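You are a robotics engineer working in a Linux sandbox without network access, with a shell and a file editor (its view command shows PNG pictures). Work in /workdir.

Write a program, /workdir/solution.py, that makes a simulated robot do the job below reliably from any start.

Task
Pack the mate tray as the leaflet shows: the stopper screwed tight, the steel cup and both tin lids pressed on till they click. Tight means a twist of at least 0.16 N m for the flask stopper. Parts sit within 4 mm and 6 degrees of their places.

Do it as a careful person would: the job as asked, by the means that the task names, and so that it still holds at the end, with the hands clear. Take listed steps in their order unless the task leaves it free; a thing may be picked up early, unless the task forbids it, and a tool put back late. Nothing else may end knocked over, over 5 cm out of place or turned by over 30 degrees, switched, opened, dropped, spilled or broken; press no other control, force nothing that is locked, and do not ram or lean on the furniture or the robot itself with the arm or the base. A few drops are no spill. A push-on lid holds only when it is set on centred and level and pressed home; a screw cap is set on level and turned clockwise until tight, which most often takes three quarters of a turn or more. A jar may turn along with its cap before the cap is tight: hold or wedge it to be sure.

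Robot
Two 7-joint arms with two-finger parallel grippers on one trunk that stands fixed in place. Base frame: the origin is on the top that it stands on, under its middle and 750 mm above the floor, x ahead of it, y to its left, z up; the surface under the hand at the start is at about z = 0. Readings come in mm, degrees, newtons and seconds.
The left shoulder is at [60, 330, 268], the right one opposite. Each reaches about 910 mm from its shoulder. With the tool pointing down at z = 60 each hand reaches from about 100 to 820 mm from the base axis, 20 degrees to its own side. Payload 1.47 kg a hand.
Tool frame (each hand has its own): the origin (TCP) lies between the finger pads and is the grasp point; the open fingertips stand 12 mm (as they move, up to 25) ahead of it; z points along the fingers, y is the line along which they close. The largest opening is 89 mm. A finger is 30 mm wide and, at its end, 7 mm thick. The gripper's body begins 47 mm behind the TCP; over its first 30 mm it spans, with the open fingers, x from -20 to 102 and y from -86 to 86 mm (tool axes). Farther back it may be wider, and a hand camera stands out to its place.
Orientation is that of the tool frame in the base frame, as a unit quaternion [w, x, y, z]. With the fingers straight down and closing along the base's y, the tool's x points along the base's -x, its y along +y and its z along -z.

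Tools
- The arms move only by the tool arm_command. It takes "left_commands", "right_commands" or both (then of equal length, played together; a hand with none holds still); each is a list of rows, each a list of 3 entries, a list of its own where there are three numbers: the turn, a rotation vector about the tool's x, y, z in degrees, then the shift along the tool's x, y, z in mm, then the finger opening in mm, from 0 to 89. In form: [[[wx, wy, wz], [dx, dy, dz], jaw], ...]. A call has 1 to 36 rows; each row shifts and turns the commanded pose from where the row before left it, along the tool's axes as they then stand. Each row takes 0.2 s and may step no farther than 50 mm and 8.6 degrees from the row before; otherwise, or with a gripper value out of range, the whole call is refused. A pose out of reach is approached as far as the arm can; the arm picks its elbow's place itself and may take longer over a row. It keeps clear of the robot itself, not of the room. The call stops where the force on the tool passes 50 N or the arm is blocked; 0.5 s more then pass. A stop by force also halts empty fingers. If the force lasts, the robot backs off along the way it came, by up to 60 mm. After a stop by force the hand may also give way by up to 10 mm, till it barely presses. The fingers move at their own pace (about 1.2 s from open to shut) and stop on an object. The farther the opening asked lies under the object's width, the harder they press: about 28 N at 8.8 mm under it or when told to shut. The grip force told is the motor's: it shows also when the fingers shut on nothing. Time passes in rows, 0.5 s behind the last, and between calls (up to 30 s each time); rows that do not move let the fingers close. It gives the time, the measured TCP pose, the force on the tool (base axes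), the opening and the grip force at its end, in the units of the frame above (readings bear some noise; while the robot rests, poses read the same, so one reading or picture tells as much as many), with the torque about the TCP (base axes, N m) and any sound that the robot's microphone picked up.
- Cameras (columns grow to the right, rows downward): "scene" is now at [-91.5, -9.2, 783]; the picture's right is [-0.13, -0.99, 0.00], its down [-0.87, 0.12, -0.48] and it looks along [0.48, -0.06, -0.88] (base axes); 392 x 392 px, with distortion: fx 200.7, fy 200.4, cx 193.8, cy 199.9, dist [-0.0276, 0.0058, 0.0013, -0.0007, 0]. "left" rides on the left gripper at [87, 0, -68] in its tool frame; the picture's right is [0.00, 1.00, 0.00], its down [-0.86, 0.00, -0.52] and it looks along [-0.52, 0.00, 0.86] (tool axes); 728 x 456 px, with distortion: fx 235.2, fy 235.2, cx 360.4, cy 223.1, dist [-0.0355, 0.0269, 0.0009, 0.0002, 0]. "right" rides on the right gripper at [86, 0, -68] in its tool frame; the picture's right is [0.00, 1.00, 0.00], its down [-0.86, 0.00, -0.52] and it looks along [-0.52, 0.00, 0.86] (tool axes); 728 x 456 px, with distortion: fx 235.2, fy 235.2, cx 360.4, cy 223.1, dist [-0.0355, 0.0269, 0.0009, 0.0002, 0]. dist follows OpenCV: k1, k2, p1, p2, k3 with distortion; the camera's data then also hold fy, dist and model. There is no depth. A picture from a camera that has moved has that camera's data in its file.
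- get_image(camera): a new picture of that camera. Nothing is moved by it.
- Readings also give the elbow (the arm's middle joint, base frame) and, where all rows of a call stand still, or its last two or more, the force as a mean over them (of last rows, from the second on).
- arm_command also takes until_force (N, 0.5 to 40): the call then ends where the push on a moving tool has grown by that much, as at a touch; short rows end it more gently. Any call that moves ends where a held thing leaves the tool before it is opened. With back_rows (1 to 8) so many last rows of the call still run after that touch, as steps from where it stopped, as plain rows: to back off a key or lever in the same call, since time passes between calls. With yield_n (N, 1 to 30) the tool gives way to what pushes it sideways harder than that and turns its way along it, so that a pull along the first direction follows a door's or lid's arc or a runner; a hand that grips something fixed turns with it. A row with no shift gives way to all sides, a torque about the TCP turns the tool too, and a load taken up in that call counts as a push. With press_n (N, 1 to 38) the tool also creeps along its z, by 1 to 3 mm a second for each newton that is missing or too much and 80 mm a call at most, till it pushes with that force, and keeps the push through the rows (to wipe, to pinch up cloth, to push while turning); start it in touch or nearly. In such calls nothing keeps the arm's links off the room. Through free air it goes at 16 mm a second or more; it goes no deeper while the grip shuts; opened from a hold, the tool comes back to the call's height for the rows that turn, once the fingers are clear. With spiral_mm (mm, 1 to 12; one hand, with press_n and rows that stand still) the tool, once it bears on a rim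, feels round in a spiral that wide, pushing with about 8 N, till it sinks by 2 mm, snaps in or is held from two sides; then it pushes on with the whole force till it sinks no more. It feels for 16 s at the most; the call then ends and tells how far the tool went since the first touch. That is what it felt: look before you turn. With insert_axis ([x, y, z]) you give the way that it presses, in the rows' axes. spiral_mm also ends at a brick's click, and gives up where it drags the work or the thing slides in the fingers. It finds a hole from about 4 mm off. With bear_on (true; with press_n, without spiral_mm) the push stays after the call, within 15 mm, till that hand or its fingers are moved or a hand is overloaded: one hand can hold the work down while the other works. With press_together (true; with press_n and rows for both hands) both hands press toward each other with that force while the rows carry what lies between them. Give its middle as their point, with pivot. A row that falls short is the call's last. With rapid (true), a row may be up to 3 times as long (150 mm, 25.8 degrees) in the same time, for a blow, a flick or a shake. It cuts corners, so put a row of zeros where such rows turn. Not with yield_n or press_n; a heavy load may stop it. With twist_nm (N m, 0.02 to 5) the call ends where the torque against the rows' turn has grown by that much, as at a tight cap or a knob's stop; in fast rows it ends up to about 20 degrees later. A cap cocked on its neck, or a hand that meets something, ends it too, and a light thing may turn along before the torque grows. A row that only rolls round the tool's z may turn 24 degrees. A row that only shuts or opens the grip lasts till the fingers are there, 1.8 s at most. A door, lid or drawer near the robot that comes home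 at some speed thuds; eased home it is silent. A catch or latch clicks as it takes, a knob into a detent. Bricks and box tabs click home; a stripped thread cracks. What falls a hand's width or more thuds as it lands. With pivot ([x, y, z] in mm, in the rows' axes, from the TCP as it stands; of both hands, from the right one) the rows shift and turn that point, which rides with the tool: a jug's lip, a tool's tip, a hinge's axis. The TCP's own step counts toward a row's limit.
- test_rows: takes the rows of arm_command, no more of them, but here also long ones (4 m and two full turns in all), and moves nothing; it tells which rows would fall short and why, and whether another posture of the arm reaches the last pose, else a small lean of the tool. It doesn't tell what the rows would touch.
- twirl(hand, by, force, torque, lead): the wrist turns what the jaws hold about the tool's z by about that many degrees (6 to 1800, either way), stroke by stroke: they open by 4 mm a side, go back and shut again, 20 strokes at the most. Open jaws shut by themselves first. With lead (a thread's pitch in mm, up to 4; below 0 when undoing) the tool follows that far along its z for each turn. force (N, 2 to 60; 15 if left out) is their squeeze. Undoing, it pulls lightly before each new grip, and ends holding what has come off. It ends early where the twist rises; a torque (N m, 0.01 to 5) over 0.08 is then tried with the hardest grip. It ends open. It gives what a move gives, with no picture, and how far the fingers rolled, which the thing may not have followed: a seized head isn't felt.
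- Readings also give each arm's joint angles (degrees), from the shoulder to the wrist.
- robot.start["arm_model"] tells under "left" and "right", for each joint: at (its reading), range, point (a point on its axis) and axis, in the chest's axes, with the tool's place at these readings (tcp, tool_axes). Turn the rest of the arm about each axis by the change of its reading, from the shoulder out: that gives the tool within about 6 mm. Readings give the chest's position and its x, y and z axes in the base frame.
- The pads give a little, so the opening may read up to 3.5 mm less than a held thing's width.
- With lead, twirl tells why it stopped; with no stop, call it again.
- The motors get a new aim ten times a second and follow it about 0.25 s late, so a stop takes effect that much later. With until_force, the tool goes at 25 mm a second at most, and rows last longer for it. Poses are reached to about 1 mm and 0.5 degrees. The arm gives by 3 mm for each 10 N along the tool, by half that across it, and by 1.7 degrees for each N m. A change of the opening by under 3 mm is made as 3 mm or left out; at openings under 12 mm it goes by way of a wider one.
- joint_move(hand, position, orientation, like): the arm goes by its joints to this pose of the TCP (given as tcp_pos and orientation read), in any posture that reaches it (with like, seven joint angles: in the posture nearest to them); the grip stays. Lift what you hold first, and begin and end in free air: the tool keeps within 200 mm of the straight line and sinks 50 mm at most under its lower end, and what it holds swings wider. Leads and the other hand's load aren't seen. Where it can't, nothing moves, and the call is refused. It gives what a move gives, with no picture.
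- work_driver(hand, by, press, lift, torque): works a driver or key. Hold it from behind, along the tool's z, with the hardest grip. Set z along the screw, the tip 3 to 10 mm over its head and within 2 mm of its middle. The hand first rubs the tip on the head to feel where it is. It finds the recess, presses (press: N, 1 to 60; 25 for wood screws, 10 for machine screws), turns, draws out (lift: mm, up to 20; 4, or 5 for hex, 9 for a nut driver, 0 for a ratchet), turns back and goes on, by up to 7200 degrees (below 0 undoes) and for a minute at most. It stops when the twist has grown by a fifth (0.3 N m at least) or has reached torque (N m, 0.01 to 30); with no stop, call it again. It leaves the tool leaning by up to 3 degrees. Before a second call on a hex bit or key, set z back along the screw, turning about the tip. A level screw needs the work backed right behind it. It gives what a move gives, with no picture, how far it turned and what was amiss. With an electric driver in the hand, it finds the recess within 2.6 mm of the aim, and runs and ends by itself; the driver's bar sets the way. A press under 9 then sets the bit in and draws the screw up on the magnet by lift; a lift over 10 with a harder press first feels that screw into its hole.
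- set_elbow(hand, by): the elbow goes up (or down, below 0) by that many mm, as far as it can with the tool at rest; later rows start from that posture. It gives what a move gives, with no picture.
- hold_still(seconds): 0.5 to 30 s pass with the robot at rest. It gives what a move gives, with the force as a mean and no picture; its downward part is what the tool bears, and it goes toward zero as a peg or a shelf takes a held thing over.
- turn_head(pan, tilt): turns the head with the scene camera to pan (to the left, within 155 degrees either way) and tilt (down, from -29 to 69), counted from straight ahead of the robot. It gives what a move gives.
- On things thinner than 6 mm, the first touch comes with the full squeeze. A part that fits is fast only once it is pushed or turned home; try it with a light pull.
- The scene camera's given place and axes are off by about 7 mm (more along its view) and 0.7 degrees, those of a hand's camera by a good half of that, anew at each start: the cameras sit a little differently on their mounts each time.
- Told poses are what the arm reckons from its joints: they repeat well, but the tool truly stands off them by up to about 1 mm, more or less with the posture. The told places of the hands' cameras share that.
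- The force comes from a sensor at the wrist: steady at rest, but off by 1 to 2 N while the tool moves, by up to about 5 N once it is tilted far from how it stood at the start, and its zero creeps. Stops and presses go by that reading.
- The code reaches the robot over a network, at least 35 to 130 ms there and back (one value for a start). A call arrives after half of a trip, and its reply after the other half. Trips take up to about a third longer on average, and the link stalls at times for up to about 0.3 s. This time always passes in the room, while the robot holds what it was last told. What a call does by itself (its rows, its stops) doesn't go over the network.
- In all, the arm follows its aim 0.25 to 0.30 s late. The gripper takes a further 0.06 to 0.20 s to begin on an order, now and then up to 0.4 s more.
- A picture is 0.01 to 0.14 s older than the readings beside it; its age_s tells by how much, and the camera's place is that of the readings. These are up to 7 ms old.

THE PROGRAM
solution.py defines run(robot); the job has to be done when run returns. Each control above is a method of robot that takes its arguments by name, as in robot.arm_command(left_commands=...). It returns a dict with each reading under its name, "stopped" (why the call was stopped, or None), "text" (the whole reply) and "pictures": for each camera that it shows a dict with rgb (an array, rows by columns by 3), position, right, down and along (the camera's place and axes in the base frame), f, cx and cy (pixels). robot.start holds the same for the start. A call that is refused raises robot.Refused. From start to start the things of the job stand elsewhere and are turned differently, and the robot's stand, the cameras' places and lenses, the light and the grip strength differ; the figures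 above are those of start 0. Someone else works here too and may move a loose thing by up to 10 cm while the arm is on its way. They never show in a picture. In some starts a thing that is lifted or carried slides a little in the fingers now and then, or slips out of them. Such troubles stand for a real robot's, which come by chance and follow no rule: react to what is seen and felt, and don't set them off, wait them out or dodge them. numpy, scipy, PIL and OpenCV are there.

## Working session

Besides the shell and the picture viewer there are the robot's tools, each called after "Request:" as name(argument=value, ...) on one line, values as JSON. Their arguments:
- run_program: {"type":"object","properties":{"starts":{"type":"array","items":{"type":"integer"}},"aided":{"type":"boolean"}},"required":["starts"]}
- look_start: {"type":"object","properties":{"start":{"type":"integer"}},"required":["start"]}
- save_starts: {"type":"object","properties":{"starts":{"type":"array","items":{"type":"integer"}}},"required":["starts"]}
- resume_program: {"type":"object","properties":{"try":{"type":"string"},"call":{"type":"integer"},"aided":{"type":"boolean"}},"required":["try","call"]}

Start 0 reads:
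time_s: 0.0
left_tcp_pos: [367.6, 135.6, 347.2]
left_orientation: [-0.001, -0.001, 1.0, 0.0]
left_ft_force: [0.0, 0.0, 0.0]
left_ft_torque: [0.0, 0.0, 0.0]
left_opening: 88.9
left_gripper_force: 0.2
left_joint angles: [61.2, -24.3, -22.7, 118.8, -9.1, 83.9, -138.6]
left_elbow: [41.1, 407.0, 555.1]
right_tcp_pos: [428.3, -175.6, 250.4]
right_orientation: [0.0, -0.001, 1.0, 0.0]
right_ft_force: [0.0, 0.0, 0.0]
right_ft_torque: [0.0, 0.0, 0.0]
right_opening: 88.9
right_gripper_force: 0.1
right_joint angles: [82.5, -24.9, -52.2, 127.3, -20.8, 69.8, -139.6]
right_elbow: [88.9, -428.9, 546.9]
chest position: [-0.1, -0.0, 268.0]
chest axes: [[1.0, 0.0004, 0.0], [-0.0004, 1.0, 0.0], [0.0, 0.0, 1.0]]
head pan, tilt: [-7.6, 61.3]
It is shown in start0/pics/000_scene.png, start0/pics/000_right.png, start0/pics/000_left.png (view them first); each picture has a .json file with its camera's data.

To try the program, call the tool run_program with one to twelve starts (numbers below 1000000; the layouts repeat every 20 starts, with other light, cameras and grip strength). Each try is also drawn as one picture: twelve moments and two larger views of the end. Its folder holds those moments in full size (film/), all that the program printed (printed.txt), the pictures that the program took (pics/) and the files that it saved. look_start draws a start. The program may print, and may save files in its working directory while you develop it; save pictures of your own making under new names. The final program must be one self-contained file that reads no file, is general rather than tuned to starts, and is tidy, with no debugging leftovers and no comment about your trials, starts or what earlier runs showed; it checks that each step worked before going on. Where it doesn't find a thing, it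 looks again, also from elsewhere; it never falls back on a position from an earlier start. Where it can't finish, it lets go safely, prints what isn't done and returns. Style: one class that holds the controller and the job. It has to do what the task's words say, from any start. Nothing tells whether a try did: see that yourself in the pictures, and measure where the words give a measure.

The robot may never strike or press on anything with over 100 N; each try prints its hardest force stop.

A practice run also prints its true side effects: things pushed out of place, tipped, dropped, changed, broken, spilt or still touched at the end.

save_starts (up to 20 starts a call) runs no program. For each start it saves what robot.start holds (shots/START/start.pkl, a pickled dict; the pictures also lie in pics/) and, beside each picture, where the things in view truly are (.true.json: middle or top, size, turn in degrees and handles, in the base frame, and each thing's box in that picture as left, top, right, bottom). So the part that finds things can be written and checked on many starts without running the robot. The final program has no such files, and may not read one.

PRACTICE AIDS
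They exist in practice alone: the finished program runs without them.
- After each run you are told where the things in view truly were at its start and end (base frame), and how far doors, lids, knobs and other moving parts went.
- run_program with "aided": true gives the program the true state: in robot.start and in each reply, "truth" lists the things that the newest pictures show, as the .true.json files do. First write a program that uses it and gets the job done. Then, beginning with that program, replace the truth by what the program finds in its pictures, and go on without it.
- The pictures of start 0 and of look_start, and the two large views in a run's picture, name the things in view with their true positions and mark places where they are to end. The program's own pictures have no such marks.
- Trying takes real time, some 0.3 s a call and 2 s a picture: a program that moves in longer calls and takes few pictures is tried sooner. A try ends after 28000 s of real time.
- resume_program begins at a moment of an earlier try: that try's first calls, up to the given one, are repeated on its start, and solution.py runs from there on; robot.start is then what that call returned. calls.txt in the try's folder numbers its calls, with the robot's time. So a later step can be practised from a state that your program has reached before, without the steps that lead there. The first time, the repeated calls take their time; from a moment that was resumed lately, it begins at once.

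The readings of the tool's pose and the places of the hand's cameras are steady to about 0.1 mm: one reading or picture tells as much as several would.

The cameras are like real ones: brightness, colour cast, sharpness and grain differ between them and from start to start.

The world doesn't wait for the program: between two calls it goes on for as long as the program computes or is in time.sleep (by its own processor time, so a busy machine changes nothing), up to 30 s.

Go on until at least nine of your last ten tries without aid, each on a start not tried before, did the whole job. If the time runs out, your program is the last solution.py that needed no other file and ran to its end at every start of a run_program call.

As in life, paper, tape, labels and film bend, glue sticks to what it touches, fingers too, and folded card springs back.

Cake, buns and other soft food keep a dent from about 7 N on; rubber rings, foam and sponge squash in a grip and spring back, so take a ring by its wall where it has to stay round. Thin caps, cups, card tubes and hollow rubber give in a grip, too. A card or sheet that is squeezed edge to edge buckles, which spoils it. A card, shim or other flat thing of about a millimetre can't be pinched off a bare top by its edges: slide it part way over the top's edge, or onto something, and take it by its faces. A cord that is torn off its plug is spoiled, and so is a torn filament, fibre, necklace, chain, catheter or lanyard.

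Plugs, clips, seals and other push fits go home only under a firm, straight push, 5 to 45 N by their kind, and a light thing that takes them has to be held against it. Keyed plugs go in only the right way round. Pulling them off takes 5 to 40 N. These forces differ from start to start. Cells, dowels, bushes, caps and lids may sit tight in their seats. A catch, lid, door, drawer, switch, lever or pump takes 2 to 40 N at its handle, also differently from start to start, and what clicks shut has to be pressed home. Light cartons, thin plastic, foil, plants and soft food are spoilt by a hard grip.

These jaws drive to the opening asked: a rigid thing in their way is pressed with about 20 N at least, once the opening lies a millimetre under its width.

```bash
cd /workdir; ls -laR . | head -50; cat start0/pics/*.json; nproc; free -g; python3 -c "import cv2, scipy, numpy; print(cv2.__version__, scipy.__version__, numpy.__version__)"; pip list 2>/dev/null
```

```text
.:
total 16
drwxr-xr-x  4 agent agent 4096 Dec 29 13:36 .
drwxr-xr-x 22 root  root  4096 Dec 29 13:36 ..
drwxr-xr-x  2 agent agent 4096 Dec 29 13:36 pics
drwxr-xr-x  3 agent agent 4096 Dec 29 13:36 start0

./pics:
total 8
drwxr-xr-x 2 agent agent 4096 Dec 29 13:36 .
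drwxr-xr-x 4 agent agent 4096 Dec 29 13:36 ..

./start0:
total 12
drwxr-xr-x 3 agent agent 4096 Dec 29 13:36 .
drwxr-xr-x 4 agent agent 4096 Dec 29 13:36 ..
drwxr-xr-x 2 agent agent 4096 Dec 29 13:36 pics

./start0/pics:
total 1176
drwxr-xr-x 2 agent agent   4096 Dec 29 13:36 .
drwxr-xr-x 3 agent agent   4096 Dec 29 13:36 ..
-rw-r--r-- 1 agent agent    271 Jan  1  1970 000_left.json
-rw-r--r-- 1 agent agent 508331 Jan  1  1970 000_left.png
-rw-r--r-- 1 agent agent    273 Jan  1  1970 000_right.json
-rw-r--r-- 1 agent agent 470043 Jan  1  1970 000_right.png
-rw-r--r-- 1 agent agent    273 Jan  1  1970 000_scene.json
-rw-r--r-- 1 agent agent 200578 Jan  1  1970 000_scene.png
{"position": [281.6, 134.9, 415.1], "right": [-0.0021, 1.0, -0.0008], "down": [0.8557, 0.0022, 0.5174], "along": [0.5174, 0.0004, -0.8557], "f": 235.2, "cx": 360.4, "cy": 223.1, "fy": 235.2, "dist": [-0.0355, 0.0269, 0.0009, 0.0002, 0], "model": "radial", "age_s": 0.032}{"position": [341.2, -176.4, 318.2], "right": [-0.0008, 1.0, -0.0011], "down": [0.8549, 0.0013, 0.5189], "along": [0.5189, -0.0005, -0.8549], "f": 235.2, "cx": 360.4, "cy": 223.1, "fy": 235.2, "dist": [-0.0355, 0.0269, 0.0009, 0.0002, 0], "model": "radial", "age_s": 0.041}{"position": [-91.5, -9.2, 783.0], "right": [-0.1318, -0.9913, 0.0], "down": [-0.8691, 0.1155, -0.481], "along": [0.4768, -0.0634, -0.8767], "f": 200.7, "cx": 193.8, "cy": 199.9, "fy": 200.4, "dist": [-0.0276, 0.0058, 0.0013, -0.0007, 0], "model": "radial", "age_s": 0.048}2
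               total        used        free      shared  buff/cache   available
Mem:               3           0           3           0           0           3
Swap:              0           0           0
4.12.0 1.16.1 2.3.5
```

View /workdir/start0/pics/000_scene.png

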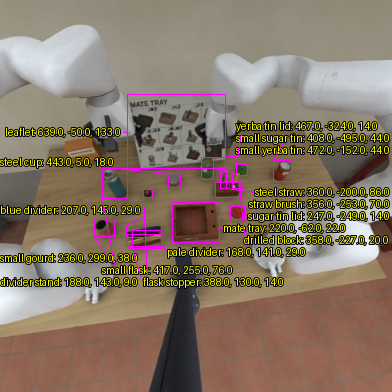

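View /workdir/start0/pics/000_right.png

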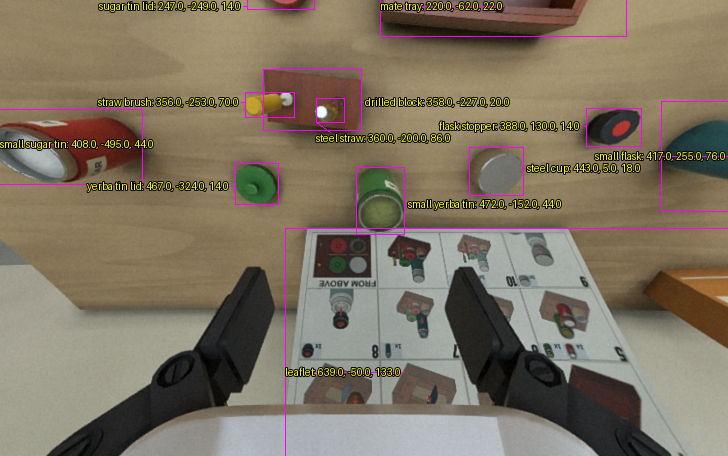

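View /workdir/start0/pics/000_left.png

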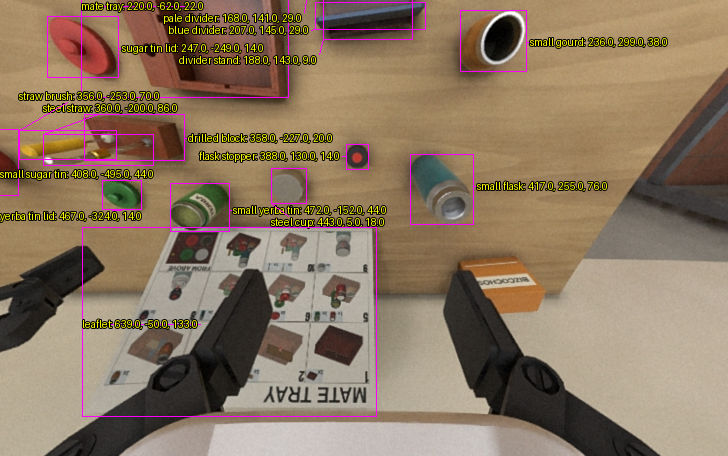

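Request:
save_starts(starts=[0,1,2,3,4,5,6,7,8,9,10,11,12,13,14,15,16,17,18,19])

```text
shots/0: start.pkl, pics/000_scene.true.json, pics/000_right.true.json, pics/000_left.true.json
shots/1: start.pkl, pics/000_scene.true.json, pics/000_right.true.json, pics/000_left.true.json
shots/2: start.pkl, pics/000_scene.true.json, pics/000_right.true.json, pics/000_left.true.json
shots/3: start.pkl, pics/000_scene.true.json, pics/000_right.true.json, pics/000_left.true.json
shots/4: start.pkl, pics/000_scene.true.json, pics/000_right.true.json, pics/000_left.true.json
shots/5: start.pkl, pics/000_scene.true.json, pics/000_right.true.json, pics/000_left.true.json
shots/6: start.pkl, pics/000_scene.true.json, pics/000_right.true.json, pics/000_left.true.json
shots/7: start.pkl, pics/000_scene.true.json, pics/000_right.true.json, pics/000_left.true.json
shots/8: start.pkl, pics/000_scene.true.json, pics/000_right.true.json, pics/000_left.true.json
shots/9: start.pkl, pics/000_scene.true.json, pics/000_right.true.json, pics/000_left.true.json
shots/10: start.pkl, pics/000_scene.true.json, pics/000_right.true.json, pics/000_left.true.json
shots/11: start.pkl, pics/000_scene.true.json, pics/000_right.true.json, pics/000_left.true.json
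shots/12: start.pkl, pics/000_scene.true.json, pics/000_right.true.json, pics/000_left.true.json
shots/13: start.pkl, pics/000_scene.true.json, pics/000_right.true.json, pics/000_left.true.json
shots/14: start.pkl, pics/000_scene.true.json, pics/000_right.true.json, pics/000_left.true.json
shots/15: start.pkl, pics/000_scene.true.json, pics/000_right.true.json, pics/000_left.true.json
shots/16: start.pkl, pics/000_scene.true.json, pics/000_right.true.json, pics/000_left.true.json
shots/17: start.pkl, pics/000_scene.true.json, pics/000_right.true.json, pics/000_left.true.json
shots/18: start.pkl, pics/000_scene.true.json, pics/000_right.true.json, pics/000_left.true.json
shots/19: start.pkl, pics/000_scene.true.json, pics/000_right.true.json, pics/000_left.true.json
```

Request:
look_start(start=1)

```text
time_s: 0.0
left_tcp_pos: [418.2, 198.0, 275.5]
left_orientation: [0.001, -0.001, 1.0, 0.0]
left_ft_force: [0.0, 0.0, 0.0]
left_ft_torque: [0.0, 0.0, 0.0]
left_opening: 88.8
left_gripper_force: 0.3
left_joint angles: [77.6, -29.5, -47.5, 126.8, -22.1, 75.1, -139.9]
left_elbow: [73.0, 449.1, 541.0]
right_tcp_pos: [451.0, -104.0, 281.3]
right_orientation: [0.001, -0.001, 1.0, 0.0]
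right_ft_force: [0.0, 0.0, 0.0]
right_ft_torque: [0.0, 0.0, 0.0]
right_opening: 88.8
right_gripper_force: 0.1
right_joint angles: [29.1, -5.1, 0.9, 113.8, 0.1, 71.2, -150.1]
right_elbow: [82.0, -317.1, 565.0]
chest position: [-0.0, 0.1, 268.0]
chest axes: [[1.0, 0.0004, 0.0], [-0.0004, 1.0, 0.0], [0.0, 0.0, 1.0]]
head pan, tilt: [-8.5, 57.6]
pictures: runs/002_start1/pics/000_scene.png, runs/002_start1/pics/000_right.png, runs/002_start1/pics/000_left.png
```

```bash
cd /workdir; ls -R shots/0 runs; cat shots/0/pics/000_scene.true.json; python3 -c "
import pickle
d=pickle.load(open('shots/0/start.pkl','rb'))
for k,v in d.items():
    if k=='pictures':
        for c,p in v.items(): print(c,{a:(b if a!='rgb' else b.shape) for a,b in p.items()})
    else: print(k,':',v)
"
```

```text
runs:
002_start1

runs/002_start1:
pics

runs/002_start1/pics:
000_left.json
000_left.png
000_right.json
000_right.png
000_scene.json
000_scene.png

shots/0:
pics
start.pkl

shots/0/pics:
000_left.json
000_left.png
000_left.true.json
000_right.json
000_right.png
000_right.true.json
000_scene.json
000_scene.png
000_scene.true.json
{"time_s": 0.0, "things": [{"name": "mate tray", "centre": [220.0, -62.0, 22.0], "size": [176.0, 144.0, 44.0], "yaw": -94.0, "tilt": 0, "foot_top_z": [0.0, 44.0], "box": [172, 202, 219, 242]}, {"name": "pale divider", "centre": [168.0, 141.0, 29.0], "size": [132.0, 4.0, 46.0], "yaw": -84.0, "tilt": 0, "foot_top_z": [6.0, 52.0], "box": [127, 234, 163, 246]}, {"name": "blue divider", "centre": [207.0, 145.0, 29.0], "size": [132.0, 4.0, 46.0], "yaw": -84.0, "tilt": 0, "foot_top_z": [6.0, 52.0], "box": [126, 225, 161, 237]}, {"name": "small gourd", "centre": [236.0, 299.0, 38.0], "size": [58.0, 58.0, 76.0], "yaw": 117.0, "tilt": 0, "foot_top_z": [0.0, 76.0], "box": [94,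 219, 114, 236]}, {"name": "small yerba tin", "centre": [472.0, -152.0, 44.0], "size": [57.0, 57.0, 88.0], "yaw": 26.0, "tilt": 0, "foot_top_z": [0.0, 88.0], "box": [201, 157, 213, 179]}, {"name": "small sugar tin", "centre": [408.0, -495.0, 44.0], "size": [57.0, 57.0, 88.0], "yaw": -64.0, "tilt": 0, "foot_top_z": [0.0, 88.0], "box": [273, 160, 291, 181]}, {"name": "small flask", "centre": [417.0, 255.0, 76.0], "size": [58.0, 58.0, 152.0], "yaw": 68.0, "tilt": 0, "foot_top_z": [0.0, 152.0], "box": [102, 168, 127, 198]}, {"name": "steel straw", "centre": [360.0, -200.0, 86.0], "size": [12.0, 14.0, 159.0], "yaw": -95.0, "tilt": 0, "foot_top_z": [6.0, 165.0], "box": [220, 170, 226, 188]}, {"name": "straw brush", "centre": [356.0, -253.0, 70.0], "size": [13.0, 13.0, 128.0], "yaw": -95.0, "tilt": 0, "foot_top_z": [6.0, 134.0], "box": [232, 173, 239, 188]}, {"name": "yerba tin lid", "centre": [467.0, -324.0, 14.0], "size": [57.0, 57.0, 27.0], "yaw": -89.0, "tilt": 0, "foot_top_z": [0.0, 27.0], "box": [236, 164, 247, 175]}, {"name": "sugar tin lid", "centre": [247.0, -249.0, 14.0], "size": [57.0, 57.0, 27.0], "yaw": -30.0, "tilt": 0, "foot_top_z": [0.0, 27.0], "box": [230, 206, 244, 219]}, {"name": "flask stopper", "centre": [388.0, 130.0, 14.0], "size": [38.0, 38.0, 28.0], "yaw": 39.0, "tilt": 0, "foot_top_z": [0.0, 28.0], "box": [143, 189, 152, 197]}, {"name": "steel cup", "centre": [443.0, 5.0, 18.0], "size": [55.0, 55.0, 35.0], "yaw": -22.0, "tilt": 0, "foot_top_z": [0.0, 35.0], "box": [168, 173, 180, 187]}, {"name": "drilled block", "centre": [358.0, -227.0, 20.0], "size": [100.0, 50.0, 40.0], "yaw": -95.0, "tilt": 0, "foot_top_z": [0.0, 40.0], "box": [215, 182, 240, 197]}, {"name": "leaflet", "centre": [639.0, -50.0, 133.0], "size": [420.0, 193.0, 265.0], "yaw": -90.0, "tilt":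 0, "foot_top_z": [0.0, 265.0], "box": [127, 94, 225, 168]}, {"name": "divider stand", "centre": [188.0, 143.0, 9.0], "size": [110.0, 68.0, 17.0], "yaw": -84.0, "tilt": 0, "foot_top_z": [0.0, 17.0], "box": [132, 230, 161, 248]}]}stopped : None
text : time_s: 0.0
left_tcp_pos: [367.6, 135.6, 347.2]
left_orientation: [-0.001, -0.001, 1.0, 0.0]
left_ft_force: [0.0, 0.0, 0.0]
left_ft_torque: [0.0, 0.0, 0.0]
left_opening: 88.9
left_gripper_force: 0.2
left_joint angles: [61.2, -24.3, -22.7, 118.8, -9.1, 83.9, -138.6]
left_elbow: [41.1, 407.0, 555.1]
right_tcp_pos: [428.3, -175.6, 250.4]
right_orientation: [0.0, -0.001, 1.0, 0.0]
right_ft_force: [0.0, 0.0, 0.0]
right_ft_torque: [0.0, 0.0, 0.0]
right_opening: 88.9
right_gripper_force: 0.1
right_joint angles: [82.5, -24.9, -52.2, 127.3, -20.8, 69.8, -139.6]
right_elbow: [88.9, -428.9, 546.9]
chest position: [-0.1, -0.0, 268.0]
chest axes: [[1.0, 0.0004, 0.0], [-0.0004, 1.0, 0.0], [0.0, 0.0, 1.0]]
head pan, tilt: [-7.6, 61.3]
time_s : 0.0
left_tcp_pos : [367.6, 135.6, 347.2]
left_orientation : [-0.001, -0.001, 1.0, 0.0]
left_ft_force : [0.0, 0.0, 0.0]
left_ft_torque : [0.0, 0.0, 0.0]
left_opening : 88.9
left_gripper_force : 0.2
left_joint angles : [61.2, -24.3, -22.7, 118.8, -9.1, 83.9, -138.6]
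left_elbow : [41.1, 407.0, 555.1]
right_tcp_pos : [428.3, -175.6, 250.4]
right_orientation : [0.0, -0.001, 1.0, 0.0]
right_ft_force : [0.0, 0.0, 0.0]
right_ft_torque : [0.0, 0.0, 0.0]
right_opening : 88.9
right_gripper_force : 0.1
right_joint angles : [82.5, -24.9, -52.2, 127.3, -20.8, 69.8, -139.6]
right_elbow : [88.9, -428.9, 546.9]
chest position : [-0.1, -0.0, 268.0]
chest axes : [[1.0, 0.0004, 0.0], [-0.0004, 1.0, 0.0], [0.0, 0.0, 1.0]]
head pan, tilt : [-7.6, 61.3]
scene {'position': array([-91.5,  -9.2, 783. ]), 'right': array([-0.1318, -0.9913,  0.    ]), 'down': array([-0.8691,  0.1155, -0.481 ]), 'along': array([ 0.4768, -0.0634, -0.8767]), 'f': 200.7, 'cx': 193.8, 'cy': 199.9, 'fy': 200.4, 'dist': array([-0.0276,  0.0058,  0.0013, -0.0007,  0.    ]), 'model': 'radial', 'age_s': 0.048, 'rgb': (392, 392, 3)}
right {'position': array([ 341.2, -176.4,  318.2]), 'right': array([-8.0e-04,  1.0e+00, -1.1e-03]), 'down': array([0.8549, 0.0013, 0.5189]), 'along': array([ 5.189e-01, -5.000e-04, -8.549e-01]), 'f': 235.2, 'cx': 360.4, 'cy': 223.1, 'fy': 235.2, 'dist': array([-0.0355,  0.0269,  0.0009,  0.0002,  0.    ]), 'model': 'radial', 'age_s': 0.041, 'rgb': (456, 728, 3)}
left {'position': array([281.6, 134.9, 415.1]), 'right': array([-2.1e-03,  1.0e+00, -8.0e-04]), 'down': array([0.8557, 0.0022, 0.5174]), 'along': array([ 5.174e-01,  4.000e-04, -8.557e-01]), 'f': 235.2, 'cx': 360.4, 'cy': 223.1, 'fy': 235.2, 'dist': array([-0.0355,  0.0269,  0.0009,  0.0002,  0.    ]), 'model': 'radial', 'age_s': 0.032, 'rgb': (456, 728, 3)}
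arm_model : {'left': {'at': [61.23, -24.31, -22.71, 118.85, -9.15, 83.93, -138.56], 'range': [[-175.0, 175.0], [-116.0, 118.0], [-175.0, 175.0], [-3.0, 181.0], [-175.0, 175.0], [-95.0, 178.0], [-175.0, 175.0]], 'point': [[60.0, 330.0, 0.0], [60.0, 330.0, 0.0], [1.9, 435.7, 267.1], [41.0, 406.8, 287.0], [310.9, 185.7, 326.4], [310.9, 185.7, 326.4], [367.9, 135.5, 229.3]], 'axis': [[0.0, 0.0, -1.0], [0.8765, 0.4814, 0.0], [0.1981, -0.3608, -0.9114], [0.6393, 0.7524, -0.1589], [-0.7464, 0.6568, 0.1071], [0.6605, 0.7508, -0.0008], [0.0016, -0.0003, 1.0]], 'slides': [False, False, False, False, False, False, False], 'tcp': [367.6, 135.6, 79.5], 'tool_axes': [[-1.0, -0.0018, 0.0016], [-0.0018, 1.0, 0.0003], [-0.0016, 0.0003, -1.0]]}, 'right': {'at': [82.45, -24.91, -52.2, 127.33, -20.79, 69.83, -139.58], 'range': [[-175.0, 175.0], [-116.0, 118.0], [-175.0, 175.0], [-3.0, 181.0], [-175.0, 175.0], [-95.0, 178.0], [-175.0, 175.0]], 'point': [[60.0, -330.0, 0.0], [60.0, -330.0, 0.0], [43.8, -452.3, 265.8], [88.7, -428.8, 279.3], [370.3, -225.0, 229.3], [370.3, -225.0, 229.3], [428.1, -175.7, 132.3]], 'axis': [[0.0, 0.0, 1.0], [-0.9913, 0.1314, 0.0], [-0.0553, -0.4175, 0.907], [-0.5135, 0.7909, 0.3328], [0.7144, 0.6089, -0.3448], [-0.6488, 0.761, -0.0004], [0.0002, -0.0003, -1.0]], 'slides': [False, False, False, False, False, False, False], 'tcp': [428.2, -175.8, -17.5], 'tool_axes': [[-1.0, -0.0005, -0.0002], [-0.0005, 1.0, -0.0003], [0.0002, -0.0003, -1.0]]}}
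```

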